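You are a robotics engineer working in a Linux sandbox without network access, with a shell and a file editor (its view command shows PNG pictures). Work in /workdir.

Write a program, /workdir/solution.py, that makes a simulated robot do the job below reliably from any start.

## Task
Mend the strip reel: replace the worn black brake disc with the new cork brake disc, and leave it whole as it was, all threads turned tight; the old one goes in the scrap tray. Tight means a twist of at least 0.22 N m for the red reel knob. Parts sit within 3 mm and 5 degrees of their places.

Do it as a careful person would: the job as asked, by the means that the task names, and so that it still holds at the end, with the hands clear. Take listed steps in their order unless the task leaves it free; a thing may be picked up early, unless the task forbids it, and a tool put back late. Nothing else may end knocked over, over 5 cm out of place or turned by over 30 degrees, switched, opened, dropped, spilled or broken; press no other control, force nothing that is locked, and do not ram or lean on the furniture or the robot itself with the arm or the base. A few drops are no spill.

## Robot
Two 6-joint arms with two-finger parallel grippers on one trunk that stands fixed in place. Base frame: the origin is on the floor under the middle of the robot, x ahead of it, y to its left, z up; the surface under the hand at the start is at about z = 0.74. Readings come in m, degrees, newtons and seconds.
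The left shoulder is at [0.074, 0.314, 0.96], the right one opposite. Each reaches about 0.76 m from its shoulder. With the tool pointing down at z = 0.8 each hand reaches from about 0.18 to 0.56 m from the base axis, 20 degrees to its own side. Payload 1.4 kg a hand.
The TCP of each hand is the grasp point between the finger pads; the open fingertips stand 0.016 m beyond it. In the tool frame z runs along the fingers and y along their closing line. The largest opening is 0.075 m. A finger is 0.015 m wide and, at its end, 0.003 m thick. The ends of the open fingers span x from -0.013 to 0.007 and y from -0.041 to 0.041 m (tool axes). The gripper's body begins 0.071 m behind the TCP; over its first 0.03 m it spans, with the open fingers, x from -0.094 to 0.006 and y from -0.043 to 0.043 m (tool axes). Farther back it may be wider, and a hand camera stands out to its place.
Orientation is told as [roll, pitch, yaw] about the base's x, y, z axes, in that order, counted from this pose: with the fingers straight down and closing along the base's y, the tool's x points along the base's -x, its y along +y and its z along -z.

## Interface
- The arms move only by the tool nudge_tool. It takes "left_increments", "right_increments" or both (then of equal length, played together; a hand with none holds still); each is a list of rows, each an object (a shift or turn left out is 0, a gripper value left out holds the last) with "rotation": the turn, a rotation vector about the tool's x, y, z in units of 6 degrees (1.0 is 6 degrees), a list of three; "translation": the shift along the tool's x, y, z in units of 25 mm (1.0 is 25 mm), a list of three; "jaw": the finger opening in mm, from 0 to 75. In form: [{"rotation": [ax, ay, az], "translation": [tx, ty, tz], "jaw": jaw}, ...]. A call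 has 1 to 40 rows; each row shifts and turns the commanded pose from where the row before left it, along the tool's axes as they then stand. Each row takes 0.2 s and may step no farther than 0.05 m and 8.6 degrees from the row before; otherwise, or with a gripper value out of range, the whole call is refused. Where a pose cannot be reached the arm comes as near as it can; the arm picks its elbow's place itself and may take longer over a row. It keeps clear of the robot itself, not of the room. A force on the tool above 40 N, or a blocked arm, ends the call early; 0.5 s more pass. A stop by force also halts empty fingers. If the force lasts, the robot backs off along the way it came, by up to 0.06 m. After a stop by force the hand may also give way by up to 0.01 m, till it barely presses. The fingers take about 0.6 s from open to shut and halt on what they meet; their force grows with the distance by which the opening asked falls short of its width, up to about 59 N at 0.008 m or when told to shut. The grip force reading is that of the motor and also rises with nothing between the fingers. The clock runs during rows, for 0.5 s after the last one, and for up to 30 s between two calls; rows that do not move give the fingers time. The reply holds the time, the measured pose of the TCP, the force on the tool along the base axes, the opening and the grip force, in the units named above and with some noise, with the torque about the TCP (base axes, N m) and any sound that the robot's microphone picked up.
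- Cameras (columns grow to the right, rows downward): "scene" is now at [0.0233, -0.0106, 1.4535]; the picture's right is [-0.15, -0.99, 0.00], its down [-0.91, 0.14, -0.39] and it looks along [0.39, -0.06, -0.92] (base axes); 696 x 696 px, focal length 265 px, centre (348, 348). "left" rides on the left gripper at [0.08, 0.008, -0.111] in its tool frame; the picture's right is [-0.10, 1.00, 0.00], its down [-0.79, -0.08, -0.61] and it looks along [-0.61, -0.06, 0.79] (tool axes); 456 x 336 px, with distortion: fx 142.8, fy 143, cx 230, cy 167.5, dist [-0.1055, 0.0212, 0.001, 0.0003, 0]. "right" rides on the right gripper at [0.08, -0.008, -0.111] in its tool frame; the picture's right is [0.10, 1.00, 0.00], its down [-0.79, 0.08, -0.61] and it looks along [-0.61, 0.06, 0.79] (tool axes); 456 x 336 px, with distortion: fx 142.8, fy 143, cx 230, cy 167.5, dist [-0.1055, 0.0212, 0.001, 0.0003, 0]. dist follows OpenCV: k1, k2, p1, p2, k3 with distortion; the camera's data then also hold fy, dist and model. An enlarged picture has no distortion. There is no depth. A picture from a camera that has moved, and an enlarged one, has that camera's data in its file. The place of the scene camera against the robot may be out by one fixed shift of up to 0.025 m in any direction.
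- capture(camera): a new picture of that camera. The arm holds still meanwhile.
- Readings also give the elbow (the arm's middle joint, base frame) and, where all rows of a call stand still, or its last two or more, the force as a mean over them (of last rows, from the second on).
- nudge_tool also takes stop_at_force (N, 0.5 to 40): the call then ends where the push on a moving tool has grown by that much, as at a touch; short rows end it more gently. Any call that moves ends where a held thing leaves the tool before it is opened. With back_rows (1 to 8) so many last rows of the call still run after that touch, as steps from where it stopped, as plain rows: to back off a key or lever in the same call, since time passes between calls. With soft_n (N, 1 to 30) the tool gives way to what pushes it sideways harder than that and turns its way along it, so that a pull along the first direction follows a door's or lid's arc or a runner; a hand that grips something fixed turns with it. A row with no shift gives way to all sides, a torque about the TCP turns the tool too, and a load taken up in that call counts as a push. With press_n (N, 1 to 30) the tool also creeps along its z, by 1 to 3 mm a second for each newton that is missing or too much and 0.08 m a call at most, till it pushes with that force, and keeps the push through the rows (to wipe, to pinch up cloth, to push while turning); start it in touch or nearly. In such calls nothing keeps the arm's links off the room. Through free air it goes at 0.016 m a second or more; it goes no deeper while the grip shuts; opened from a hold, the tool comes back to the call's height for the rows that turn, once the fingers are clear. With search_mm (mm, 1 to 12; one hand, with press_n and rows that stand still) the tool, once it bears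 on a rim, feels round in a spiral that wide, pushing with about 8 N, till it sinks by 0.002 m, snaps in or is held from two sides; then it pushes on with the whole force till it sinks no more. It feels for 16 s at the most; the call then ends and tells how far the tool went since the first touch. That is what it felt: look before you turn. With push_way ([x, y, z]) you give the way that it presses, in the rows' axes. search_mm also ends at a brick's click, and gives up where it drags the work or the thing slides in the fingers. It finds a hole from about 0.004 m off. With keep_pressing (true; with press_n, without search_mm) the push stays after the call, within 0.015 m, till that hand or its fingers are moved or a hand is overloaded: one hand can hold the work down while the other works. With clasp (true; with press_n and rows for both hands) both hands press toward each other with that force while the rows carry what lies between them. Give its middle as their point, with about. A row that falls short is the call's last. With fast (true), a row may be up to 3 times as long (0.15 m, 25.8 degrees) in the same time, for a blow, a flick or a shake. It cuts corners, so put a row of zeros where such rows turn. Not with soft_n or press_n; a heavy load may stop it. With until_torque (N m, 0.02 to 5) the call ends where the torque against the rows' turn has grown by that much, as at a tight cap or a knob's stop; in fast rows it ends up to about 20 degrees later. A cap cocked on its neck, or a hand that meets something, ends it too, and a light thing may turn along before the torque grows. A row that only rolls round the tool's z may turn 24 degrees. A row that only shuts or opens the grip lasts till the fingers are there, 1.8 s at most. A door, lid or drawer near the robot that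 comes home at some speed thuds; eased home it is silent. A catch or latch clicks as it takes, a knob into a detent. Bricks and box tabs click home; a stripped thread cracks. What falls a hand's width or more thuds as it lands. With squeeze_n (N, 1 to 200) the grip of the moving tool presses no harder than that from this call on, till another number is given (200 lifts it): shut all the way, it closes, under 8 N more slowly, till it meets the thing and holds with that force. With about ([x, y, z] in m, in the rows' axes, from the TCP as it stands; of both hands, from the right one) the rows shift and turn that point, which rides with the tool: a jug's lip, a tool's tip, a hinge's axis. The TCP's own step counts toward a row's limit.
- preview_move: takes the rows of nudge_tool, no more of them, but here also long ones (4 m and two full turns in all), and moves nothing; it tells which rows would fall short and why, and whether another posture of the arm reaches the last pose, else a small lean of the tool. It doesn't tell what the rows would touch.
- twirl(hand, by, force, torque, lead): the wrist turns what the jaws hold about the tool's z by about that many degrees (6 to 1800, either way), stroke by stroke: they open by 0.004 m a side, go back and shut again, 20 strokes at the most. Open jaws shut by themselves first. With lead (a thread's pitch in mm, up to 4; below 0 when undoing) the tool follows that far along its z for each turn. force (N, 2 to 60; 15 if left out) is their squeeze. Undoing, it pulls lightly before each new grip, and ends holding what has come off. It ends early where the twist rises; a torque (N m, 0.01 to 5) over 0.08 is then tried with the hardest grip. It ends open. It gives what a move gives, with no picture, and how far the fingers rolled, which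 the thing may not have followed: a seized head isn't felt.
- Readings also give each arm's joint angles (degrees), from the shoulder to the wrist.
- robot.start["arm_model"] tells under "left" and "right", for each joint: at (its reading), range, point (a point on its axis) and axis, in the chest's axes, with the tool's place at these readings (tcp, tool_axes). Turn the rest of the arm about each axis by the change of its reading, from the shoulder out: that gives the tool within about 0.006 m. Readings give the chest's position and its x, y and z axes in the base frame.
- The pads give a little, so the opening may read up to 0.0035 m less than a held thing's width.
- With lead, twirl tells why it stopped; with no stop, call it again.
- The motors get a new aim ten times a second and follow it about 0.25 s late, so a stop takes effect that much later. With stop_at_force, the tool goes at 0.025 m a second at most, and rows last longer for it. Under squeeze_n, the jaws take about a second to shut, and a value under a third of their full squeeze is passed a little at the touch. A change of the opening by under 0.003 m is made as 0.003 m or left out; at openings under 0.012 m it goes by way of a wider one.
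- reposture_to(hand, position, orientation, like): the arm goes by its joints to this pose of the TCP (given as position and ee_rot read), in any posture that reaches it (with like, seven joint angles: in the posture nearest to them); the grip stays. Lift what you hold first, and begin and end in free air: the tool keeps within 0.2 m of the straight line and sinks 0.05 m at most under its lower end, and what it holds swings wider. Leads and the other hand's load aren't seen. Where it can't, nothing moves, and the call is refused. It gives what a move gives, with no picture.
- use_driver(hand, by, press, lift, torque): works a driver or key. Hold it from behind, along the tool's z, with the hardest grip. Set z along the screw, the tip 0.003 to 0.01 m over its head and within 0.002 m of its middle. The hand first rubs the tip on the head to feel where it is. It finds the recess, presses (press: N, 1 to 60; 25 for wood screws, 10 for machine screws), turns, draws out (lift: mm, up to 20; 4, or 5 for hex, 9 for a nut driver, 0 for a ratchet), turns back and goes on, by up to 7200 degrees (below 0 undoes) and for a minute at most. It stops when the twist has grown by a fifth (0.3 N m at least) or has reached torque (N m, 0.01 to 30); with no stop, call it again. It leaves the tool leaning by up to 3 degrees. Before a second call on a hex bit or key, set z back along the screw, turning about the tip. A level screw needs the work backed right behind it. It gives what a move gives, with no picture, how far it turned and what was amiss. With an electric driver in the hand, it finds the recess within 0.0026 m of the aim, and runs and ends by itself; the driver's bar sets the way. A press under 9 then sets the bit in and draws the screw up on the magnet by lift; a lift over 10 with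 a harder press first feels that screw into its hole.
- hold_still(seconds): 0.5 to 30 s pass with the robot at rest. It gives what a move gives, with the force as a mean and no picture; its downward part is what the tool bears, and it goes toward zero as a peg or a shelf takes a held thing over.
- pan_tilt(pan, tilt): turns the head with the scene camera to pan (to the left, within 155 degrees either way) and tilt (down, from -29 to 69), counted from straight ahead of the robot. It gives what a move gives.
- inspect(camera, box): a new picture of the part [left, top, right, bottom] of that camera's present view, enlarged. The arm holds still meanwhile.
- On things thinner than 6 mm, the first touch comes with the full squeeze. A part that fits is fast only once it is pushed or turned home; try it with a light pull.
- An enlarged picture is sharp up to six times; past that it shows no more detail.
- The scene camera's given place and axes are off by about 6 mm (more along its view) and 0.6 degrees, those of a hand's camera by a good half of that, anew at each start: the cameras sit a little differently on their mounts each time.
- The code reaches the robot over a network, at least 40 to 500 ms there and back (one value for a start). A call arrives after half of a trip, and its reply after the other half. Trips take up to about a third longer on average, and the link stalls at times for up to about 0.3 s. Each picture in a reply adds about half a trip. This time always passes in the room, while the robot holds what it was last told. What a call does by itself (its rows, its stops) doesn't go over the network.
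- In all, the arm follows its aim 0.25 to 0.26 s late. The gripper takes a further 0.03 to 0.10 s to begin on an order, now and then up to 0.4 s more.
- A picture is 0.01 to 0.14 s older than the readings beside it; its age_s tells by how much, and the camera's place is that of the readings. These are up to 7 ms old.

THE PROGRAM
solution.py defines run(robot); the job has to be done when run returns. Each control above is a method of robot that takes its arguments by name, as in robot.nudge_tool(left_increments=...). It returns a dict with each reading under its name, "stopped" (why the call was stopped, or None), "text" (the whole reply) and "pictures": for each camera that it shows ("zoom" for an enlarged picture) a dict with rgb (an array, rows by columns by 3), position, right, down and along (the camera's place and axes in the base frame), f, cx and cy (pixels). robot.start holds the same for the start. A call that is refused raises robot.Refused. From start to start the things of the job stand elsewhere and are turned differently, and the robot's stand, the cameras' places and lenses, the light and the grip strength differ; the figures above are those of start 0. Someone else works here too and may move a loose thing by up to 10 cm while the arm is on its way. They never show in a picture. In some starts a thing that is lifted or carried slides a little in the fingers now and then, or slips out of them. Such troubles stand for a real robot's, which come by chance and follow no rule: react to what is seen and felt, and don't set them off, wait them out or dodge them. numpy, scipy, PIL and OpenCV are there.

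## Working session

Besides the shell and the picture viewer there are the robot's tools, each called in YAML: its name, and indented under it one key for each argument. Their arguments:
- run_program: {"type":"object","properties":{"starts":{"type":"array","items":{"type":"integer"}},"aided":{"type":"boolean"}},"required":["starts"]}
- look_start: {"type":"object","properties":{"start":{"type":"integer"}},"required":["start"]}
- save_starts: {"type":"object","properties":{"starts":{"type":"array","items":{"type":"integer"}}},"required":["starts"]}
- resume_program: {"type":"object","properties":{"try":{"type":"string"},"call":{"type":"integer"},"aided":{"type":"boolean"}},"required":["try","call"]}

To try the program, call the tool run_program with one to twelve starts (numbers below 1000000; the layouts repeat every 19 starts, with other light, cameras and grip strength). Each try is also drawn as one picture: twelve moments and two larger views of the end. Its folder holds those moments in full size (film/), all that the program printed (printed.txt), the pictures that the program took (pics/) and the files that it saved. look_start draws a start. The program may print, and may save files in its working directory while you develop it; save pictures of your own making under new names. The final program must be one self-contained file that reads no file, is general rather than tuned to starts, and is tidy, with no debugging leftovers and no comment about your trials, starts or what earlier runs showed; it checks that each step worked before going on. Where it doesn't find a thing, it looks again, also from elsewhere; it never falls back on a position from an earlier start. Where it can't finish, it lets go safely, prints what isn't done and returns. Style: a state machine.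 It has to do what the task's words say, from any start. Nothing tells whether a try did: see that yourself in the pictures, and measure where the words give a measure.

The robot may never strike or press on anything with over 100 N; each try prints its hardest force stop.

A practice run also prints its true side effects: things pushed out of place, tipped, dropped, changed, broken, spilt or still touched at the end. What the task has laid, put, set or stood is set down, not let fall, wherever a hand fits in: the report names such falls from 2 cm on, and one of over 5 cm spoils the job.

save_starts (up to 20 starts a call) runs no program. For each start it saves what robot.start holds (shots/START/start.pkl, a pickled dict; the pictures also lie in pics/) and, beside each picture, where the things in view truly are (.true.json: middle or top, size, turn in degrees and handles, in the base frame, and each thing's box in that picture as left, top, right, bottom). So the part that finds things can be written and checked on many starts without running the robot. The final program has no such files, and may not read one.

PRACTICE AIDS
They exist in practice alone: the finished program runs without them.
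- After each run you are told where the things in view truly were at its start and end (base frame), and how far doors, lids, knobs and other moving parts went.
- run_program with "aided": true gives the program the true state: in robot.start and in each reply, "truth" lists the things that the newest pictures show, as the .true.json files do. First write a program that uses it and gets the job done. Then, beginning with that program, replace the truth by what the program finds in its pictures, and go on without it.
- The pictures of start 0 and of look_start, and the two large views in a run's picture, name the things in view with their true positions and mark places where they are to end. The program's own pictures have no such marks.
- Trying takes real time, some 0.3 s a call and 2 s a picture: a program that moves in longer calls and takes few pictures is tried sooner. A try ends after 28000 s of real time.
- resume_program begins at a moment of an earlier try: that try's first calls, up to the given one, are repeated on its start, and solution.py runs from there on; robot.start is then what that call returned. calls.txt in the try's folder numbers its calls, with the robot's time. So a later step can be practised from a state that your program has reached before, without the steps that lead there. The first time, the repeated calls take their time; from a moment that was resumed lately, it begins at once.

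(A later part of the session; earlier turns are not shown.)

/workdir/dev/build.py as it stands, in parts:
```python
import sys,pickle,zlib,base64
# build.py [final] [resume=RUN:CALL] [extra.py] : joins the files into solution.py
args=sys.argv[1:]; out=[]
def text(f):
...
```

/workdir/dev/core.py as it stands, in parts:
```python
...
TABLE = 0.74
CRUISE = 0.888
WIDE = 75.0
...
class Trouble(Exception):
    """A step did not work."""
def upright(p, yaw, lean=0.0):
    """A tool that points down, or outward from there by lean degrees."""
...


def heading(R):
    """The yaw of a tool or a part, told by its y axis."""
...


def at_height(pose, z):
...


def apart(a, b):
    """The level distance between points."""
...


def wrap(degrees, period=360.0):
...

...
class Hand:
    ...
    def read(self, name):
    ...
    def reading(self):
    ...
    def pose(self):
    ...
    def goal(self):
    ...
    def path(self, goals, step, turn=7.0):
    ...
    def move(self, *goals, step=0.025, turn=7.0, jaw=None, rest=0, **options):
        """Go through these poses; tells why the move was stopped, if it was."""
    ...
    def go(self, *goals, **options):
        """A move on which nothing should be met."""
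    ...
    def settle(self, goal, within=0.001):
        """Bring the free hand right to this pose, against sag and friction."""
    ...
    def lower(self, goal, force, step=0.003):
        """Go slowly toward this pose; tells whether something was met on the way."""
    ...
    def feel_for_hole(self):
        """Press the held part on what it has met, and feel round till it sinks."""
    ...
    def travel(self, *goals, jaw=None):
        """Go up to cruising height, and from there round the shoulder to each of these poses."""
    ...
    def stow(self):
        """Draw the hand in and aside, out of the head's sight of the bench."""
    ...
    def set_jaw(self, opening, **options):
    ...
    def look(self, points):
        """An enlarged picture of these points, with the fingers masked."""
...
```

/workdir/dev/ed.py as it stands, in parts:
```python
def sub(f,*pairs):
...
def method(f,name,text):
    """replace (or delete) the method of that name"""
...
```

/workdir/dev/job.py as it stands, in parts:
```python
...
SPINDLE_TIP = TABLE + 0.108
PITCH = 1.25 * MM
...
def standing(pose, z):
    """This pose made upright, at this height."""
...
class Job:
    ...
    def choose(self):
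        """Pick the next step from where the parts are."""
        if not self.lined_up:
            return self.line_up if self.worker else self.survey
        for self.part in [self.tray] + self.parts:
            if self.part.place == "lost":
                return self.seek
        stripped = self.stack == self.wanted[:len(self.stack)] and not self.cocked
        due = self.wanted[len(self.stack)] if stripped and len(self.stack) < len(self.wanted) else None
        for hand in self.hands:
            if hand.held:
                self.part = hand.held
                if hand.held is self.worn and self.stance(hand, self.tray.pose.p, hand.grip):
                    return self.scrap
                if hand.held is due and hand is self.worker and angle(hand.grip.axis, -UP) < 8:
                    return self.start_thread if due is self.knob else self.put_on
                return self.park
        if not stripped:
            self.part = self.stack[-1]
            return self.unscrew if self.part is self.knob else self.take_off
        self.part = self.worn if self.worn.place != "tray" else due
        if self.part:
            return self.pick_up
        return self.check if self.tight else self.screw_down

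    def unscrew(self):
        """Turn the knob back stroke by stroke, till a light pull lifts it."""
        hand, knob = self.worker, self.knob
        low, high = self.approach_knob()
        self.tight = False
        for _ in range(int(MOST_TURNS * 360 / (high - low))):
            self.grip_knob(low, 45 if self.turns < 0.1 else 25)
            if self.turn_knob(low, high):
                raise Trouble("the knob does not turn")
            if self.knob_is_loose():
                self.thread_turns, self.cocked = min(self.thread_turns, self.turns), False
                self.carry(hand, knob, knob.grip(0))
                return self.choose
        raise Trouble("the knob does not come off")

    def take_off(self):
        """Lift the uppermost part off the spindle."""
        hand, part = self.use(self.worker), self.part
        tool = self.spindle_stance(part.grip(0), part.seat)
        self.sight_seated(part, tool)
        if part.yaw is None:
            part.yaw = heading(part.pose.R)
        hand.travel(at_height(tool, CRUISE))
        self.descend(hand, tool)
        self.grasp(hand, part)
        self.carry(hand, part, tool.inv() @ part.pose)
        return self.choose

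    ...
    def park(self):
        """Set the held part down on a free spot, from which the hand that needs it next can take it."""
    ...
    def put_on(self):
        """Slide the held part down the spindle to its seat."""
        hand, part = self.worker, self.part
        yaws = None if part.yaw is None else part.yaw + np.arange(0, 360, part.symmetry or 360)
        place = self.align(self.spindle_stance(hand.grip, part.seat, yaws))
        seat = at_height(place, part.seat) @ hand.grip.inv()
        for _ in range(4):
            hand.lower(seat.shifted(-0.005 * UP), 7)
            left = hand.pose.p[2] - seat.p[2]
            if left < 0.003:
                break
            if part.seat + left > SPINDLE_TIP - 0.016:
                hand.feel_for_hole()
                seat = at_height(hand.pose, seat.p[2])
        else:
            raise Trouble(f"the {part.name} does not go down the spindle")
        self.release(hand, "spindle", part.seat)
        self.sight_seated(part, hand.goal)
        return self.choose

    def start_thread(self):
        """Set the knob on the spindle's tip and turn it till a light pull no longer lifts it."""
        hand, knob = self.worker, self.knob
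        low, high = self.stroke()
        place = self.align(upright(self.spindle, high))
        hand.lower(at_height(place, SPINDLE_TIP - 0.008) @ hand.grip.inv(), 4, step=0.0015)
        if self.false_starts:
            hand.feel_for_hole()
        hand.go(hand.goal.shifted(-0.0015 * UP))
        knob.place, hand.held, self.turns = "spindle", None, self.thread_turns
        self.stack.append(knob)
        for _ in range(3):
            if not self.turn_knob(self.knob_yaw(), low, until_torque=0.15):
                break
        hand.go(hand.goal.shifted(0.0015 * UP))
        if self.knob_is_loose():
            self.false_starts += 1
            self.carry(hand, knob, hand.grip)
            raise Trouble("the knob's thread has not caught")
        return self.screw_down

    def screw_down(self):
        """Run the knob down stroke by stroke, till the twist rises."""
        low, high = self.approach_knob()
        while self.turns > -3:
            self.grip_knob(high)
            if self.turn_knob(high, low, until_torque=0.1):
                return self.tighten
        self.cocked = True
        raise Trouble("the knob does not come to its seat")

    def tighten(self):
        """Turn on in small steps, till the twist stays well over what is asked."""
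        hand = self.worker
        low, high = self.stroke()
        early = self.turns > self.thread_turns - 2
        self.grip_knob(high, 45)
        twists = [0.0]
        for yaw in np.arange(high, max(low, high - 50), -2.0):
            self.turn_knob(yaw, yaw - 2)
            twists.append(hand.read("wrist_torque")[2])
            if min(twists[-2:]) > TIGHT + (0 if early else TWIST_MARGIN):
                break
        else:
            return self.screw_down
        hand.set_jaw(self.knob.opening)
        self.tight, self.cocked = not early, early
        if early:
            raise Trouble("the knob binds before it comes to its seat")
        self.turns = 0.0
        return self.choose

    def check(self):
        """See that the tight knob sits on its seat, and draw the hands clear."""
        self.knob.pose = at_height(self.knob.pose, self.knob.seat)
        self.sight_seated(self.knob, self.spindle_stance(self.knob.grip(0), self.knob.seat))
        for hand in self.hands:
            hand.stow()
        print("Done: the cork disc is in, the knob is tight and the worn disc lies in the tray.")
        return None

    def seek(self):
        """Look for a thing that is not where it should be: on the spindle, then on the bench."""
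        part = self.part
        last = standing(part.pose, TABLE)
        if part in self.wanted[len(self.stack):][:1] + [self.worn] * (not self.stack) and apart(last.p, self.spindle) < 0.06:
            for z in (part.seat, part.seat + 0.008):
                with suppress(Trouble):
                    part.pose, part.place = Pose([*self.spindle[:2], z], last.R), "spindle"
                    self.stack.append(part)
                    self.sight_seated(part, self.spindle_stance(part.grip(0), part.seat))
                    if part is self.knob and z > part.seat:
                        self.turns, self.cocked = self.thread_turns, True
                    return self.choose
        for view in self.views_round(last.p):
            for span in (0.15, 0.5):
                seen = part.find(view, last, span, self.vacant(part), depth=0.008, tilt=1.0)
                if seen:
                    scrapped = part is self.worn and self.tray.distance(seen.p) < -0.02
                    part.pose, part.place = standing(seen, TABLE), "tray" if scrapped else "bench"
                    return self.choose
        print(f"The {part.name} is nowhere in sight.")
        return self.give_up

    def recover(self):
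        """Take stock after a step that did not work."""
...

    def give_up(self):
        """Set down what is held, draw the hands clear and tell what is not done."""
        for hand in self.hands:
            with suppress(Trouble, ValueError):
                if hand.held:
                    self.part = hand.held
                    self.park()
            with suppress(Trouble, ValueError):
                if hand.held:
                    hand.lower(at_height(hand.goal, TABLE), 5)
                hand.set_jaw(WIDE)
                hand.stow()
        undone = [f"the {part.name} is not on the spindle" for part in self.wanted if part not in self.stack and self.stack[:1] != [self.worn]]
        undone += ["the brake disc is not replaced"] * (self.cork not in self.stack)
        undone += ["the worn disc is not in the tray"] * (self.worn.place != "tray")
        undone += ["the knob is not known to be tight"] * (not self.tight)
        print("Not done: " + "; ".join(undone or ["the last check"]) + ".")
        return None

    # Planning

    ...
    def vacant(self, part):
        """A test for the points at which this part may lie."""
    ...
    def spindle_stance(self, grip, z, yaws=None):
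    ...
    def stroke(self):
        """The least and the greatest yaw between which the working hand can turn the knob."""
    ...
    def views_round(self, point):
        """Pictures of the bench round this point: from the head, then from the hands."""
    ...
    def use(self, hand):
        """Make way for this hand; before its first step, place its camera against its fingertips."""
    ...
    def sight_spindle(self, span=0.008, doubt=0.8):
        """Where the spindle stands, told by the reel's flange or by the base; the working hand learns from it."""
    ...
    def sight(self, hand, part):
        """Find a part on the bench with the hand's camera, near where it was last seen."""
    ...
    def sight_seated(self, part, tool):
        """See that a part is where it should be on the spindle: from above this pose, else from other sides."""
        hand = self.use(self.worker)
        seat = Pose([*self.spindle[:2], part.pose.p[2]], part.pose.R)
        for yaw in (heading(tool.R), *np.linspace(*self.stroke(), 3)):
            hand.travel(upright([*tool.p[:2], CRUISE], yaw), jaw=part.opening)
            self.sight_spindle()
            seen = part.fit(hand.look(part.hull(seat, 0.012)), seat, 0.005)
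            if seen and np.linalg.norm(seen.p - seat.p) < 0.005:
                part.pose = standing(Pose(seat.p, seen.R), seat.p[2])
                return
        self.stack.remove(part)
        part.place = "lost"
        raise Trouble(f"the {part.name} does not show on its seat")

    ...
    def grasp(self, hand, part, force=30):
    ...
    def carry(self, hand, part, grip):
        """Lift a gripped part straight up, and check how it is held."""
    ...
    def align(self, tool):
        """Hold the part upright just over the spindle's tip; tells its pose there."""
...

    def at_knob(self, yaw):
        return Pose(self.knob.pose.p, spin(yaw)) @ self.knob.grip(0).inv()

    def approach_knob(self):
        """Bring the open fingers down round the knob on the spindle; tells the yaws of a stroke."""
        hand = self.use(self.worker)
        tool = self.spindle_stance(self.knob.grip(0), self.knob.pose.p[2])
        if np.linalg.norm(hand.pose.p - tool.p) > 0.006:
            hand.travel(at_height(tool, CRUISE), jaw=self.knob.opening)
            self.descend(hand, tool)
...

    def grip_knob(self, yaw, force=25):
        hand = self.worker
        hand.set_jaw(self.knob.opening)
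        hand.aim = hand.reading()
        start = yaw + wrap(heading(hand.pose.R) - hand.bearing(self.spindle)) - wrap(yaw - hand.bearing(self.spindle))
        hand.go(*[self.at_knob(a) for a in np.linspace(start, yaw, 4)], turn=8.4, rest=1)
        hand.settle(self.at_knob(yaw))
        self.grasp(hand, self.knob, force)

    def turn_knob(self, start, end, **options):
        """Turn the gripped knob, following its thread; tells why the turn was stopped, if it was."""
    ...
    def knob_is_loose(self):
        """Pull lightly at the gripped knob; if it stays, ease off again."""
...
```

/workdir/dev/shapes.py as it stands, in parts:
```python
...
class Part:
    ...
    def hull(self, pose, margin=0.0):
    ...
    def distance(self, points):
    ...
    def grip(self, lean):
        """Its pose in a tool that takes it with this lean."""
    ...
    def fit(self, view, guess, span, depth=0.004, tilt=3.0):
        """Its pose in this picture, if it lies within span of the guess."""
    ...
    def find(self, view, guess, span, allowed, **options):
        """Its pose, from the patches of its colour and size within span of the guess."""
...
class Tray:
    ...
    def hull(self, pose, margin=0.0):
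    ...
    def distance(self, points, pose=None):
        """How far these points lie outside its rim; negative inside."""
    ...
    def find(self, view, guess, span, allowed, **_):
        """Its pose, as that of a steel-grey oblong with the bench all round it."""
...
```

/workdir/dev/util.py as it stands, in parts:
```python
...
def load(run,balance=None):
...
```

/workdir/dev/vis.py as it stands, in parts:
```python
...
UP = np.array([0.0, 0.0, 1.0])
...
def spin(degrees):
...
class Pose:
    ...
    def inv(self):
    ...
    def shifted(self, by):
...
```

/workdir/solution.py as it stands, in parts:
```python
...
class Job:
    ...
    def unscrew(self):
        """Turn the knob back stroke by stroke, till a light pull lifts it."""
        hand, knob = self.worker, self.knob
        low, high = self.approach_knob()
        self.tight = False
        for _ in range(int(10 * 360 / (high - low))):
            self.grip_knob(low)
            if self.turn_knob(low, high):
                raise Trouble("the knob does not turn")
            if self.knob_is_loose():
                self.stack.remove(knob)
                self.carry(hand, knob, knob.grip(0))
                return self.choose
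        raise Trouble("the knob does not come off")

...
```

```bash
cd /workdir/dev; python3 - <<'E'
from ed import *
s=open('job.py').read().replace('cocked','askew'); open('job.py','w').write(s)
sub('job.py',
("""            self.grip_knob(low, 45 if self.turns < 0.1 else 25)
            if self.turn_knob(low, high):""","""            self.grip_knob(low)
            if self.turn_knob(high):"""),
("self.thread_turns, self.askew = min(self.thread_turns, self.turns), False","self.thread_turns = min(self.thread_turns, self.turns)"),
("""        tool = self.spindle_stance(part.grip(0), part.seat)
        self.sight_seated(part, tool)
""","""        tool = self.spindle_stance(part.grip(0), part.pose.p[2])
        self.sight_seated(part, heading(tool.R))
"""),
("self.sight_seated(part, hand.goal)","self.sight_seated(part, heading(hand.goal.R))"),
("if self.turn_knob(high, low, until_torque=0.1):","if self.turn_knob(low, until_torque=0.1):"),
("""        for yaw in np.arange(high, max(low, high - 50), -2.0):
            self.turn_knob(yaw, yaw - 2)
""","""        for yaw in np.arange(high - 2, max(low, high - 50), -2.0):
            self.turn_knob(yaw)
"""),
("self.sight_seated(self.knob, self.spindle_stance(self.knob.grip(0), self.knob.seat))","self.sight_seated(self.knob, np.mean(self.stroke()))"),
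("""            self.stack.remove(part)
        hand.go(at_height""","""            self.stack.remove(part)
            self.askew = False
        hand.go(at_height"""),
)
method('job.py','start_thread','''
    def start_thread(self):
        """Set the knob on the spindle's tip and turn it till a light pull no longer lifts it."""
        hand, knob = self.worker, self.knob
        low, high = self.stroke()
        place = self.align(upright(self.spindle, high))
        hand.lower(at_height(place, SPINDLE_TIP - 0.008) @ hand.grip.inv(), 4, step=0.0015)
        if self.false_starts:
            hand.feel_for_hole()
            place = hand.pose @ hand.grip
        knob.pose = at_height(place, (hand.goal @ hand.grip).p[2] - 0.0015)
        hand.go(knob.pose @ hand.grip.inv())
        knob.place, hand.held, self.turns = "spindle", None, self.thread_turns
        self.stack.append(knob)
        for _ in range(3):
            if not self.turn_knob(low, until_torque=0.15):
                break
        hand.go(hand.goal.shifted(0.0015 * UP))
        if self.knob_is_loose():
            self.false_starts += 1
            self.carry(hand, knob, hand.grip)
            raise Trouble("the knob's thread has not caught")
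        return self.screw_down
''')
method('job.py','seek','''
    def seek(self):
        """Look for a thing that is not where it should be: on the spindle, then on the bench."""
        part = self.part
        last = standing(part.pose, TABLE)
        level = {self.worn: 0, **{other: i for i, other in enumerate(self.wanted)}}.get(part)
        if level == len(self.stack) and apart(last.p, self.spindle) < 0.06:
            for high in (0.0, 0.008):
                if self.shows_on_spindle(part, part.seat + high, np.mean(self.stroke())):
                    part.place, self.askew = "spindle", high > 0
                    self.stack.append(part)
                    if part is self.knob:
                        self.turns = high / PITCH
                    return self.choose
        for view in self.views_round(last.p):
            for span in (0.15, 0.5):
                seen = part.find(view, last, span, self.vacant(part), depth=0.008, tilt=1.0)
                if seen:
                    scrapped = part is self.worn and self.tray.distance(seen.p) < -0.02
                    part.pose, part.place = standing(seen, TABLE), "tray" if scrapped else "bench"
                    return self.choose
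        print(f"The {part.name} is nowhere in sight.")
        return self.give_up
''')
method('job.py','give_up','''
    def give_up(self):
        """Set down what is held, draw the hands clear and tell what is not done."""
        for hand in self.hands:
            with suppress(Trouble, ValueError):
                if hand.held:
                    self.part = hand.held
                    self.park()
            with suppress(Trouble, ValueError):
                if hand.held:
                    hand.lower(at_height(hand.goal, TABLE), 5)
                hand.set_jaw(WIDE)
                hand.stow()
        undone = [f"the {part.name} is not on the spindle" for part in self.wanted if part not in self.stack]
        if self.worn.place != "tray":
            undone.append(f"the {self.worn.name} is not in the tray")
        undone.append("the last check is not made" if self.tight else "the knob is not turned tight")
        print(f"Not done: {'; '.join(undone)}.")
        return None
''')
method('job.py','sight_seated','''
    def shows_on_spindle(self, part, z, first_yaw):
        """Whether a part stands on the spindle at this height, as seen from above at this yaw or from other sides."""
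        hand = self.use(self.worker)
        seat = standing(Pose(self.spindle, part.pose.R), z)
        for yaw in (first_yaw, *np.linspace(*self.stroke(), 3)):
            hand.travel(upright([*self.spindle[:2], CRUISE], yaw), jaw=part.opening)
            self.sight_spindle()
            seen = part.fit(hand.look(part.hull(seat, 0.012)), seat, 0.005)
            if seen and np.linalg.norm(seen.p - seat.p) < 0.005:
                part.pose = standing(Pose(self.spindle, seen.R), z)
                return True
        return False

    def sight_seated(self, part, yaw):
        if not self.shows_on_spindle(part, part.pose.p[2], yaw):
            self.stack.remove(part)
            part.place = "lost"
            raise Trouble(f"the {part.name} does not show on its seat")
''')
method('job.py','at_knob','''
    def at_knob(self, yaw):
        return Pose(self.knob.pose.p, spin(yaw)) @ self.knob.grip(0).inv()

    def knob_yaw(self):
        """The working hand's yaw, counted on from its arm's bearing."""
        bearing = self.worker.bearing(self.spindle)
        return bearing + wrap(heading(self.worker.goal.R) - bearing)
''')
method('job.py','grip_knob','''
    def grip_knob(self, yaw, force=25):
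        """Open the fingers, roll them round the knob to this yaw, and grip it."""
        hand = self.worker
        hand.set_jaw(self.knob.opening)
        hand.aim = hand.reading()
        hand.go(*[self.at_knob(a) for a in np.linspace(self.knob_yaw(), yaw, 4)], turn=8.4, rest=1)
        hand.settle(self.at_knob(yaw))
        self.grasp(hand, self.knob, force)
''')
method('job.py','turn_knob','''
    def turn_knob(self, yaw, **options):
        """Turn the gripped knob to this yaw of the hand, following its thread; tells why it was stopped, if it was."""
        hand, knob = self.worker, self.knob
        start, tool = self.knob_yaw(), hand.goal.shifted(-knob.pose.p)
        goals = [Pose(knob.pose.p + UP * PITCH * turn / 360, spin(turn)) @ tool for turn in np.linspace(0, yaw - start, 4)[1:]]
        stopped = hand.move(*goals, turn=8.0, rest=1, **options)
        self.turns += (self.knob_yaw() - start) / 360
        knob.pose = Pose([*self.spindle[:2], np.clip(knob.seat + PITCH * self.turns, knob.seat, SPINDLE_TIP)])
        return stopped
''')
E
python3 build.py && python3 -c "
import sys; sys.path.insert(0,'/workdir'); import solution"; python3 -m pyflakes job.py 2>/dev/null | grep -v "may be undefined\|import \*" | head
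```

```text
(no output)
```

run_program:
  starts: [57,58,59,60,61,62,63,64]

```text
start 57: the program ran to its end; ended at 854 s after 416 calls; force stops 0; side effects: none; picture: runs/015_start57/film.png
truly, at the start (base frame, m): new cork brake disc middle [0.405, 0.059, 0.745], turned -156.0 degrees; brass coil reel middle [0.477, 0.18, 0.799], turned -90.0 degrees; black star keeper middle [0.477, 0.18, 0.806], turned -90.0 degrees; yellow brake spring middle [0.477, 0.18, 0.828], turned -90.0 degrees; red reel knob middle [0.477, 0.18, 0.848], turned -90.0 degrees; scrap tray top [0.375, -0.121, 0.744], turned -171.0 degrees; scrap tray middle [0.375, -0.121, 0.752], turned -171.0 degrees; strip reel leaflet middle [0.675, 0.248, 0.873], turned -89.0 degrees
truly, at the end (base frame, m): new cork brake disc middle [0.477, 0.18, 0.781], turned -137.0 degrees; brass coil reel middle [0.477, 0.179, 0.799], turned -84.0 degrees; black star keeper middle [0.478, 0.18, 0.806], turned -90.0 degrees; yellow brake spring middle [0.477, 0.179, 0.828], turned -92.0 degrees; red reel knob middle [0.477, 0.18, 0.848], turned 91.0 degrees; worn black brake disc middle [0.374, -0.13, 0.749], turned -144.0 degrees; scrap tray top [0.375, -0.121, 0.744], turned -171.0 degrees; white plug middle [0.301, -0.492, 0.747], turned 0.0 degrees; yellow plug middle [0.385, -0.492, 0.747], turned 0.0 degrees
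park: the left hand was stopped on its way: stopped in row 5 (left hand): the held thing left the tool; the commanded pose is now the measured one
Done: the cork disc is in, the knob is tight and the worn disc lies in the tray.
calls 416 t 854 cpu 23

start 58: the program ran to its end; ended at 847 s after 427 calls; force stops 0; side effects: none; picture: runs/015_start58/film.png
truly, at the start (base frame, m): new cork brake disc middle [0.473, -0.183, 0.745], turned -26.0 degrees; brass coil reel middle [0.427, 0.13, 0.799], turned -90.0 degrees; black star keeper middle [0.427, 0.13, 0.806], turned -90.0 degrees; yellow brake spring middle [0.427, 0.13, 0.828], turned -90.0 degrees; red reel knob middle [0.427, 0.13, 0.848], turned -90.0 degrees; scrap tray top [0.311, -0.014, 0.744], turned 46.0 degrees; scrap tray middle [0.311, -0.014, 0.752], turned 46.0 degrees
truly, at the end (base frame, m): new cork brake disc middle [0.428, 0.129, 0.781], turned 40.0 degrees; brass coil reel middle [0.428, 0.13, 0.799], turned -92.0 degrees; black star keeper middle [0.428, 0.13, 0.806], turned -90.0 degrees; yellow brake spring middle [0.428, 0.13, 0.828], turned -93.0 degrees; red reel knob middle [0.427, 0.13, 0.848], turned 85.0 degrees; worn black brake disc middle [0.308, -0.016, 0.749], turned -120.0 degrees; scrap tray top [0.311, -0.014, 0.744], turned 46.0 degrees; white plug middle [0.251, -0.542, 0.747], turned 0.0 degrees; yellow plug middle [0.335, -0.542, 0.747], turned 0.0 degrees
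Done: the cork disc is in, the knob is tight and the worn disc lies in the tray.
calls 427 t 846 cpu 22

start 59: the program ran to its end; ended at 859 s after 429 calls; force stops 0; side effects: none; picture: runs/015_start59/film.png
truly, at the start (base frame, m): new cork brake disc middle [0.251, -0.21, 0.745], turned 169.0 degrees; brass coil reel middle [0.377, 0.18, 0.799], turned -90.0 degrees; black star keeper middle [0.377, 0.18, 0.806], turned -90.0 degrees; yellow brake spring middle [0.377, 0.18, 0.828], turned -90.0 degrees; red reel knob middle [0.377, 0.18, 0.848], turned -90.0 degrees; scrap tray top [0.313, 0.005, 0.744], turned -14.0 degrees; scrap tray middle [0.313, 0.005, 0.752], turned -14.0 degrees; strip reel leaflet middle [0.624, 0.152, 0.873], turned -77.0 degrees
truly, at the end (base frame, m): new cork brake disc middle [0.378, 0.179, 0.781], turned 143.0 degrees; brass coil reel middle [0.378, 0.18, 0.799], turned -90.0 degrees; black star keeper middle [0.377, 0.18, 0.806], turned -90.0 degrees; yellow brake spring middle [0.378, 0.18, 0.828], turned -90.0 degrees; red reel knob middle [0.377, 0.18, 0.848], turned 90.0 degrees; worn black brake disc middle [0.311, 0.006, 0.749], turned -119.0 degrees; scrap tray top [0.313, 0.005, 0.744], turned -14.0 degrees; white plug middle [0.201, -0.492, 0.747], turned 0.0 degrees; yellow plug middle [0.285, -0.492, 0.747], turned 0.0 degrees
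Done: the cork disc is in, the knob is tight and the worn disc lies in the tray.
calls 429 t 858 cpu 22

start 60: the program ran to its end; ended at 853 s after 421 calls; force stops 0; side effects: none; picture: runs/015_start60/film.png
truly, at the start (base frame, m): new cork brake disc middle [0.279, -0.042, 0.745], turned -158.0 degrees; brass coil reel middle [0.377, 0.08, 0.799], turned -90.0 degrees; black star keeper middle [0.377, 0.08, 0.806], turned -90.0 degrees; yellow brake spring middle [0.377, 0.08, 0.828], turned -90.0 degrees; red reel knob middle [0.377, 0.08, 0.848], turned -90.0 degrees; scrap tray top [0.3, -0.283, 0.744], turned -42.0 degrees; scrap tray middle [0.3, -0.283, 0.752], turned -42.0 degrees; strip reel leaflet middle [0.628, 0.046, 0.873], turned -81.0 degrees
truly, at the end (base frame, m): new cork brake disc middle [0.377, 0.08, 0.781], turned -137.0 degrees; brass coil reel middle [0.378, 0.08, 0.799], turned -92.0 degrees; black star keeper middle [0.377, 0.081, 0.806], turned -90.0 degrees; yellow brake spring middle [0.377, 0.081, 0.828], turned -92.0 degrees; red reel knob middle [0.377, 0.08, 0.848], turned 93.0 degrees; worn black brake disc middle [0.293, -0.279, 0.749], turned -158.0 degrees; scrap tray top [0.3, -0.283, 0.744], turned -42.0 degrees; white plug middle [0.201, -0.592, 0.747], turned 0.0 degrees; yellow plug middle [0.285, -0.592, 0.747], turned 0.0 degrees; scrap tray middle [0.3, -0.283, 0.752], turned -42.0 degrees
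Done: the cork disc is in, the knob is tight and the worn disc lies in the tray.
calls 421 t 853 cpu 22

start 61: the program ran to its end; ended at 913 s after 416 calls; force stops 0; side effects: none; picture: runs/015_start61/film.png
truly, at the start (base frame, m): new cork brake disc middle [0.363, -0.282, 0.745], turned 38.0 degrees; brass coil reel middle [0.427, 0.08, 0.799], turned -90.0 degrees; black star keeper middle [0.427, 0.08, 0.806], turned -90.0 degrees; yellow brake spring middle [0.427, 0.08, 0.828], turned -90.0 degrees; red reel knob middle [0.427, 0.08, 0.848], turned -90.0 degrees; scrap tray top [0.375, -0.067, 0.744], turned 83.0 degrees; scrap tray middle [0.375, -0.067, 0.752], turned 83.0 degrees
truly, at the end (base frame, m): new cork brake disc middle [0.426, 0.08, 0.781], turned 112.0 degrees; brass coil reel middle [0.427, 0.08, 0.799], turned -98.0 degrees; black star keeper middle [0.427, 0.081, 0.806], turned -90.0 degrees; yellow brake spring middle [0.427, 0.079, 0.828], turned -98.0 degrees; red reel knob middle [0.427, 0.08, 0.848], turned 105.0 degrees; worn black brake disc middle [0.368, -0.065, 0.749], turned 160.0 degrees; scrap tray top [0.374, -0.066, 0.744], turned 83.0 degrees; white plug middle [0.251, -0.592, 0.747], turned 0.0 degrees; yellow plug middle [0.335, -0.592, 0.747], turned 0.0 degrees
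Done: the cork disc is in, the knob is tight and the worn disc lies in the tray.
calls 416 t 913 cpu 25

start 62: the program ran to its end; ended at 914 s after 418 calls; force stops 0; side effects: none; picture: runs/015_start62/film.png
truly, at the start (base frame, m): new cork brake disc middle [0.252, -0.082, 0.745], turned -161.0 degrees; brass coil reel middle [0.429, -0.104, 0.799], turned -135.0 degrees; black star keeper middle [0.429, -0.104, 0.806], turned -135.0 degrees; red reel knob middle [0.429, -0.104, 0.848], turned -135.0 degrees; scrap tray top [0.302, -0.276, 0.744], turned -48.0 degrees; scrap tray middle [0.302, -0.276, 0.752], turned -48.0 degrees; strip reel leaflet middle [0.653, -0.322, 0.873], turned -132.0 degrees
truly, at the end (base frame, m): new cork brake disc middle [0.429, -0.103, 0.781], turned 178.0 degrees; brass coil reel middle [0.429, -0.105, 0.799], turned -135.0 degrees; black star keeper middle [0.429, -0.105, 0.806], turned 45.0 degrees; yellow brake spring middle [0.43, -0.104, 0.828], turned -130.0 degrees; red reel knob middle [0.429, -0.104, 0.848], turned 25.0 degrees; worn black brake disc middle [0.301, -0.271, 0.749], turned -156.0 degrees; scrap tray top [0.302, -0.276, 0.744], turned -48.0 degrees; scrap tray middle [0.302, -0.276, 0.752], turned -48.0 degrees; yellow plug middle [-0.111, -0.514, 0.747], turned -44.0 degrees
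Done: the cork disc is in, the knob is tight and the worn disc lies in the tray.
calls 418 t 914 cpu 21

start 63: the program ran to its end; ended at 956 s after 436 calls; force stops 0; side effects: none; picture: runs/015_start63/film.png
truly, at the start (base frame, m): new cork brake disc middle [0.379, -0.168, 0.745], turned 100.0 degrees; brass coil reel middle [0.427, 0.13, 0.799], turned -90.0 degrees; black star keeper middle [0.427, 0.13, 0.806], turned -90.0 degrees; yellow brake spring middle [0.427, 0.13, 0.828], turned -90.0 degrees; red reel knob middle [0.427, 0.13, 0.848], turned -90.0 degrees; scrap tray top [0.291, 0.014, 0.744], turned 9.0 degrees; scrap tray middle [0.291, 0.014, 0.752], turned 9.0 degrees
truly, at the end (base frame, m): new cork brake disc middle [0.428, 0.13, 0.781], turned -147.0 degrees; brass coil reel middle [0.427, 0.129, 0.799], turned -93.0 degrees; black star keeper middle [0.428, 0.13, 0.806], turned -90.0 degrees; yellow brake spring middle [0.428, 0.13, 0.828], turned -94.0 degrees; red reel knob middle [0.427, 0.13, 0.848], turned 91.0 degrees; worn black brake disc middle [0.291, 0.014, 0.749], turned -118.0 degrees; scrap tray top [0.291, 0.014, 0.744], turned 9.0 degrees; white plug middle [0.251, -0.542, 0.747], turned 0.0 degrees; yellow plug middle [0.335, -0.542, 0.747], turned 0.0 degrees
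Done: the cork disc is in, the knob is tight and the worn disc lies in the tray.
calls 436 t 956 cpu 22

start 64: the program ran to its end; ended at 842 s after 495 calls; force stops 0; side effects: none; picture: runs/015_start64/film.png
truly, at the start (base frame, m): new cork brake disc middle [0.341, 0.068, 0.745], turned 25.0 degrees; brass coil reel middle [0.427, 0.23, 0.799], turned -90.0 degrees; black star keeper middle [0.427, 0.23, 0.806], turned -90.0 degrees; red reel knob middle [0.427, 0.23, 0.848], turned -90.0 degrees; scrap tray top [0.325, -0.104, 0.744], turned -135.0 degrees; yellow plug middle [0.335, -0.442, 0.747], turned 1.0 degrees; white plug middle [0.251, -0.442, 0.747], turned 1.0 degrees; scrap tray middle [0.325, -0.104, 0.752], turned -135.0 degrees; strip reel leaflet middle [0.678, 0.181, 0.873], turned -85.0 degrees
truly, at the end (base frame, m): new cork brake disc middle [0.427, 0.231, 0.781], turned 58.0 degrees; brass coil reel middle [0.428, 0.23, 0.799], turned -89.0 degrees; black star keeper middle [0.427, 0.231, 0.806], turned -90.0 degrees; yellow brake spring middle [0.448, 0.089, 0.751], turned -116.0 degrees; red reel knob middle [0.297, 0.191, 0.75], turned 4.0 degrees; worn black brake disc middle [0.327, -0.104, 0.749], turned 144.0 degrees; scrap tray top [0.325, -0.104, 0.744], turned -135.0 degrees; white plug middle [0.251, -0.442, 0.747], turned 1.0 degrees; yellow plug middle [0.335, -0.442, 0.747], turned 1.0 degrees
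park: the left hand was stopped on its way: stopped in row 5 (left hand): the held thing left the tool; the commanded pose is now the measured one
pick_up: the yellow brake spring is not where it was
pick_up: the yellow brake spring is not where it was
pick_up: the yellow brake spring is not where it was
pick_up: the yellow brake spring is not where it was
pick_up: the yellow brake spring is not where it was
pick_up: the yellow brake spring is not where it was
pick_up: the yellow brake spring is not where it was
pick_up: the yellow brake spring is not where it was
pick_up: the yellow brake spring is not where it was
pick_up: the yellow brake spring is not where it was
pick_up: the yellow brake spring is not where it was
pick_up: the yellow brake spring is not where it was
pick_up: the yellow brake spring is not where it was
pick_up: the yellow brake spring is not where it was
pick_up: the yellow brake spring is not where it was
Not done: the yellow brake spring is not on the spindle; the red reel knob is not on the spindle; the knob is not turned tight.
calls 495 t 842 cpu 36
```

```bash
cd /workdir/dev; for r in 015_start57 015_start64; do echo $r; grep -n -B9 -A16 -m1 '^!!' ../runs/$r/trace.txt | cut -d- -f2- | sed -e 's/ *{"\(left\|right\) joints allow[^}]*}//' -e 's/  */ /g' | cut -c1-170; done; python3 scan.py 015
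```

```text
015_start57
 #112 t263 l n2 {'squeeze_n': 25} p [479. 179.7 863.6] yaw -106.2 F [0.3, 0.4, 0.4] Tz 0.02 w 36.7 22.1 
 #113 t269 l n25 p [478.7 181.3 864.2] yaw 73.6 F [1.6, -0.7, -0.4] Tz -0.03 w 36.7 21.9 
 #114 t270 l n2 p [479.2 181. 867.5] yaw 73.6 F [0.9, -1.1, -0.5] Tz -0.01 w 36.7 21.9 
 #115 t271 l n2 p [479.1 181. 871.7] yaw 73.6 F [-0.4, -0.6, -1.1] Tz 0.03 w 36.7 21.9 
 #116 t272 l n3 p [479.5 181.1 886.1] yaw 73.6 F [1.3, -0.8, -0.2] Tz 0.01 w 36.7 21.0 
 fit v8 knob [479.2 180.4 868. ] d [-0.3 -1. 0.4] tilt [-0.5 -0. ] yaw 74 
== park knob call 117 t272
 #118 t278 l n24 p [334.5 177.9 890.1] yaw -73.3 F [1.0, -0.2, -0.6] Tz -0.02 w 36.7 21.5 
 #119 t279 l n5 p [334.7 178.9 793.1] yaw -73.3 F [0.3, 0.2, -0.2] Tz 0.03 w 25.2 0.1 stopped in row 5 (left hand): the held thing left the tool; the commanded pose is no
123:!! the left hand was stopped on its way: stopped in row 5 (left hand): the held thing left the tool; the commanded pose is now the measured one
== recover knob call 119 t279
== seek knob call 119 t279
 #120 t286 l n30 p [219.8 500.5 980. ] yaw 29.9 F [1.2, 1.0, -0.1] Tz -0.02 w 0.0 30.7 
 fit v9 knob [337.9 173.9 738.2] d [ 1.5 0.2 -1.8] tilt [-0. 0.] yaw -73 
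== take_off spring call 123 t287
 #124 t292 l n19 p [478.9 180. 888.6] yaw -15.9 F [1.1, -0.1, -0.2] Tz -0.03 w 40.8 0.0 
 spindle v10 [ 0.5 0.8 47. ]
 fit v11 spring [479.2 180.9 818.6] d [0.6 1. 0.6] tilt [-0.2 0.1] yaw -0 
 #127 t294 l n3 p [478.6 180. 888.2] yaw -15.7 F [-0.1, 0.0, 0.0] Tz 0.02 w 40.8 0.0 
 #128 t295 l n2 p [478.8 179.7 876.2] yaw -16.1 F [1.2, -0.9, 0.1] Tz 0.0 w 40.8 0.0 
 #129 t296 l n2 p [479.4 179.3 878.2] yaw -16.1 F [-1.1, 0.4, 0.4] Tz -0.03 w 40.8 0.0 
 #130 t298 l n10 {'stop_at_force': 6} p [478.6 180.5 838.9] yaw -16.0 F [-0.2, 0.3, 0.0] Tz -0.03 w 40.8 0.1 
 #131 t299 l n2 p [478.4 179.5 838.2] yaw -16.1 F [0.0, -0.5, 0.8] Tz 0.04 w 40.8 0.0 
 #132 t301 l n2 {'squeeze_n': 30} p [477.7 179.7 837.6] yaw -16.1 F [0.1, 1.0, 1.0] Tz -0.02 w 20.9 29.2 
 #133 t303 l n8 p [478.2 180.3 885.1] yaw -16.1 F [0.1, 0.3, -1.5] Tz 0.0 w 20.9 28.9 
 fit v12 spring [478.7 180.2 865.3] d [ 0.7 -0.1 -0.3] tilt [ 0.1 -0. ] yaw -0 
015_start64
 #134 t294 l n2 p [422.9 230. 878.7] yaw -10.9 F [-0.5, 0.2, 0.1] Tz 0.0 w 42.1 0.0 
 #135 t295 l n2 p [424.3 229.9 877.5] yaw -10.9 F [2.7, 0.0, -0.4] Tz 0.02 w 42.1 0.0 
 #136 t297 l n9 {'stop_at_force': 6} p [425. 229.7 837.7] yaw -10.9 F [-0.2, 0.3, -0.4] Tz -0.01 w 42.1 0.1 
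 #137 t299 l n2 {'squeeze_n': 30} p [424.7 230.2 837.5] yaw -10.9 F [-1.3, 0.1, 0.4] Tz -0.02 w 21.5 29.9 
 #138 t301 l n8 p [425.3 229.5 886.2] yaw -10.9 F [0.4, -0.5, 0.0] Tz 0.01 w 21.5 29.4 
 fit v13 spring [424.8 230. 866.1] d [-0.6 0.1 -0.3] tilt [0.5 0.1] yaw -0 
== park spring call 139 t301
 #140 t304 l n7 p [428.5 100.3 889. ] yaw -38.2 F [-1.1, 0.5, -1.4] Tz -0.02 w 21.5 29.6 
 #141 t306 l n5 p [428.7 100.6 795.7] yaw -38.1 F [-1.8, 0.1, 0.1] Tz -0.01 w 0.0 1.2 stopped in row 5 (left hand): the held thing left the tool; the commanded pose is no
147:!! the left hand was stopped on its way: stopped in row 5 (left hand): the held thing left the tool; the commanded pose is now the measured one
== recover spring call 141 t306
== seek spring call 141 t306
 #142 t313 l n33 p [219.9 500. 979.9] yaw 29.9 F [0.6, 0.2, -0.4] Tz 0.01 w 0.0 40.0 
 fit v14 spring NONE 
 fit v14 spring NONE 
 fit v14 spring NONE 
 fit v15 spring NONE 
 fit v15 spring NONE 
 fit v15 spring NONE 
 fit v16 spring NONE 
 fit v16 spring NONE 
 fit v16 spring NONE 
 #152 t324 l n21 p [492.3 104.5 912.3] yaw 45.8 F [-0.2, -0.3, 0.9] Tz -0.01 w 0.0 40.4 
 fit v17 spring NONE 
 fit v17 spring NONE 
 #154 t329 l n16 p [417.8 39.1 905.8] yaw -55.8 F [-2.4, 2.1, -1.2] Tz -0.02 w 0.0 40.5 
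015_start57 #119 park knob: stopped in row 5 (left hand): the held thing left the tool; the commanded pose is now the measured one | #119 park knob !! the left hand was stopped on its way: stopped in row 5 (left hand): the held thing left the tool; the commanded pose is now the measured one | #206 pick_up disc fit v31 disc NONE
015_start60 #289 pick_up keeper v59 held d [ 0.1  0.6 -2.5] tilt [ 0.8 -0.9]
015_start61 #188 take_off disc v28 held d [ 1.7 -1.1  1.6] tilt [-0.4  0.5] | #279 pick_up keeper fit v58 keeper NONE
015_start62 #178 take_off reel v23 held d [-2.8 -1.6 -2.3] tilt [-0.2 -0.4] | #239 pick_up reel fit v42 reel NONE | #330 start_thread knob fit v73 knob NONE | #330 start_thread knob fit v74 knob NONE
015_start63 #211 pick_up disc v34 d 11.5 17.6  0.5 | #232 pick_up disc fit v40 disc NONE
015_start64 #141 park spring: stopped in row 5 (left hand): the held thing left the tool; the commanded pose is now the measured one | #141 park spring !! the left hand was stopped on its way: stopped in row 5 (left hand): the held thing left the tool; the commanded pose is now the measured one | #142 seek spring fit v14 spring NONE | #142 seek spring fit v15 spring NONE | #142 seek spring fit v16 spring NONE | #152 seek spring fit v17 spring NONE | #154 seek spring v18 held d [ 0.3 -0.2 -2.9] tilt [-0. -0.] | #292 pick_up spring fit v61 spring NONE
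```

View /workdir/runs/015_start64/film.png

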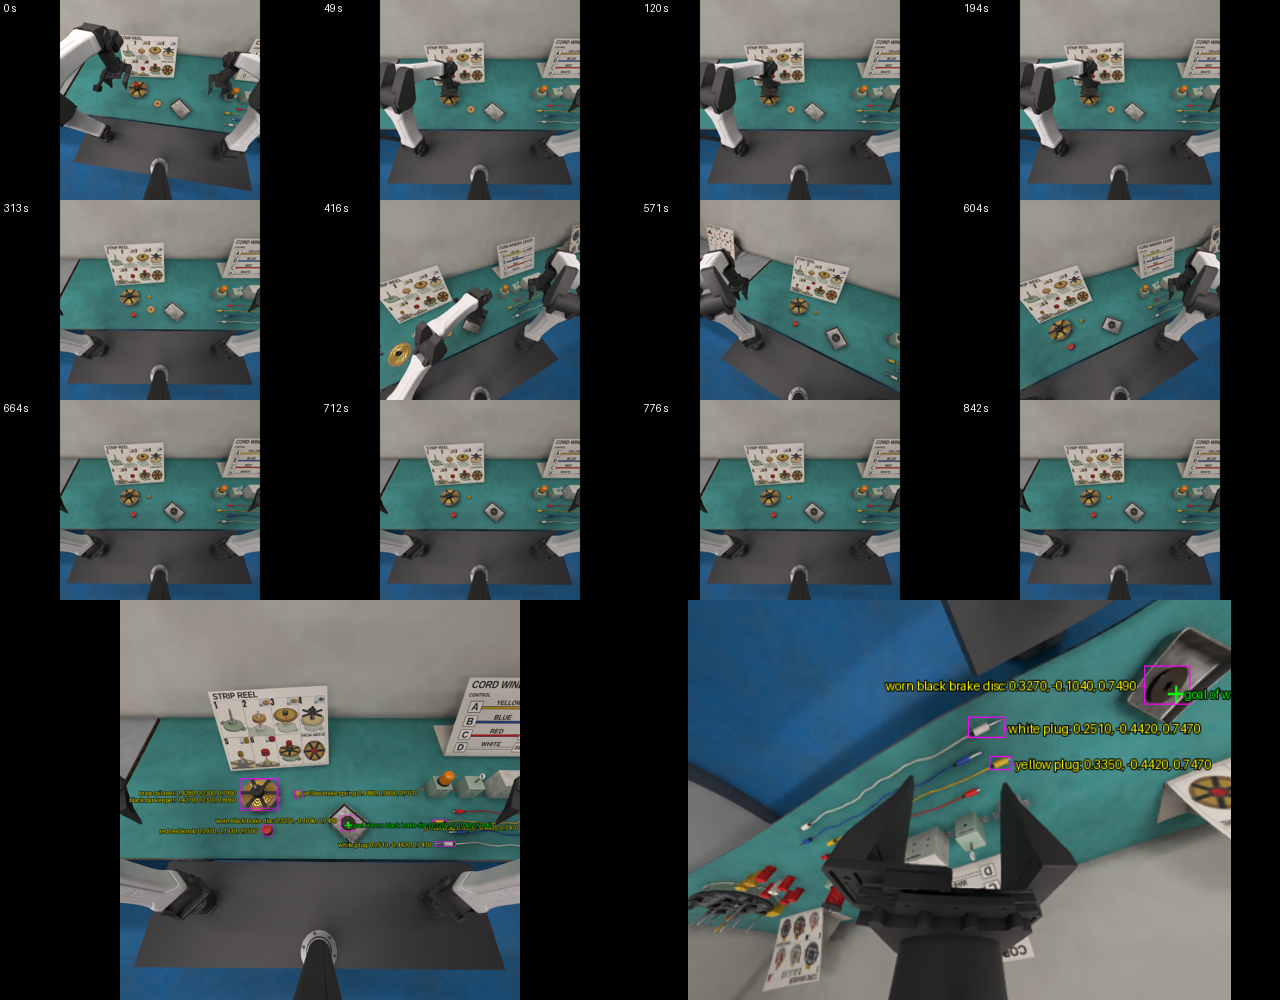

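```bash
cd /workdir/dev; grep -n "fit v.* spring" ../runs/015_start64/trace.txt | awk '{print $3,$5,$6,$7}' | uniq | head -24 | tr '\n' ';'; python3 vw.py 015_start64:17,18,61,62,63,64,65,66; python3 - <<'E'
import pickle,numpy as np
np.set_printoptions(precision=3,suppress=True)
s=pickle.load(open('/workdir/shots/0/start.pkl','rb')); m=s['arm_model']['left']
for k in ('at','range','point','axis','tcp','tool_axes'): print(k,np.array(m[k]).tolist())
E
```

```text
v12 [424.1 230.7 818.3];v13 [424.8 230. 866.1];v14 NONE  ;v15 NONE  ;v16 NONE  ;v17 NONE  ;v18 [445.1 87.2 737.1];v61 NONE  ;v62 [447. 87. 736.1];v63 NONE  ;v64 [446.2 87.8 738.1];v65 NONE  ;v66 [447.8 88.4 734.9];v67 NONE  ;v68 [447.3 87. 734.4];v69 NONE  ;v70 [446.5 87.2 736.;v71 NONE  ;v72 NONE  ;v73 NONE  ;v74 NONE  ;v75 NONE  ;v76 [446.9 89.2 740.2];v77 NONE  ;at [-45.32, 2.87, 0.01, 94.12, 82.76, 90.11, -45.09]
range [[-148.0, 173.0], [-88.0, 118.0], [0.0, 0.0], [2.0, 175.0], [-88.0, 88.0], [2.0, 178.0], [-118.0, 118.0]]
point [[0.06, 0.3, -0.0409], [0.0741, 0.3142, 0.0], [0.0741, 0.3142, 0.0], [0.0834, 0.3236, 0.2637], [0.2595, 0.5017, 0.2934], [0.2875, 0.53, 0.2196], [0.2598, 0.5021, 0.1841]]
axis [[0.0, 0.0, -1.0], [-0.711, 0.7032, 0.0], [0.0, 0.0, 0.0], [-0.711, 0.7032, 0.0], [-0.711, 0.7032, 0.0], [0.7032, 0.711, 0.0043], [-0.0017, -0.0043, 1.0]]
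tcp [0.216, 0.5025, 0.053]
tool_axes [[-1.0, -0.0039, -0.0017], [-0.0039, 1.0, 0.0043], [0.0017, 0.0043, -1.0]]
```

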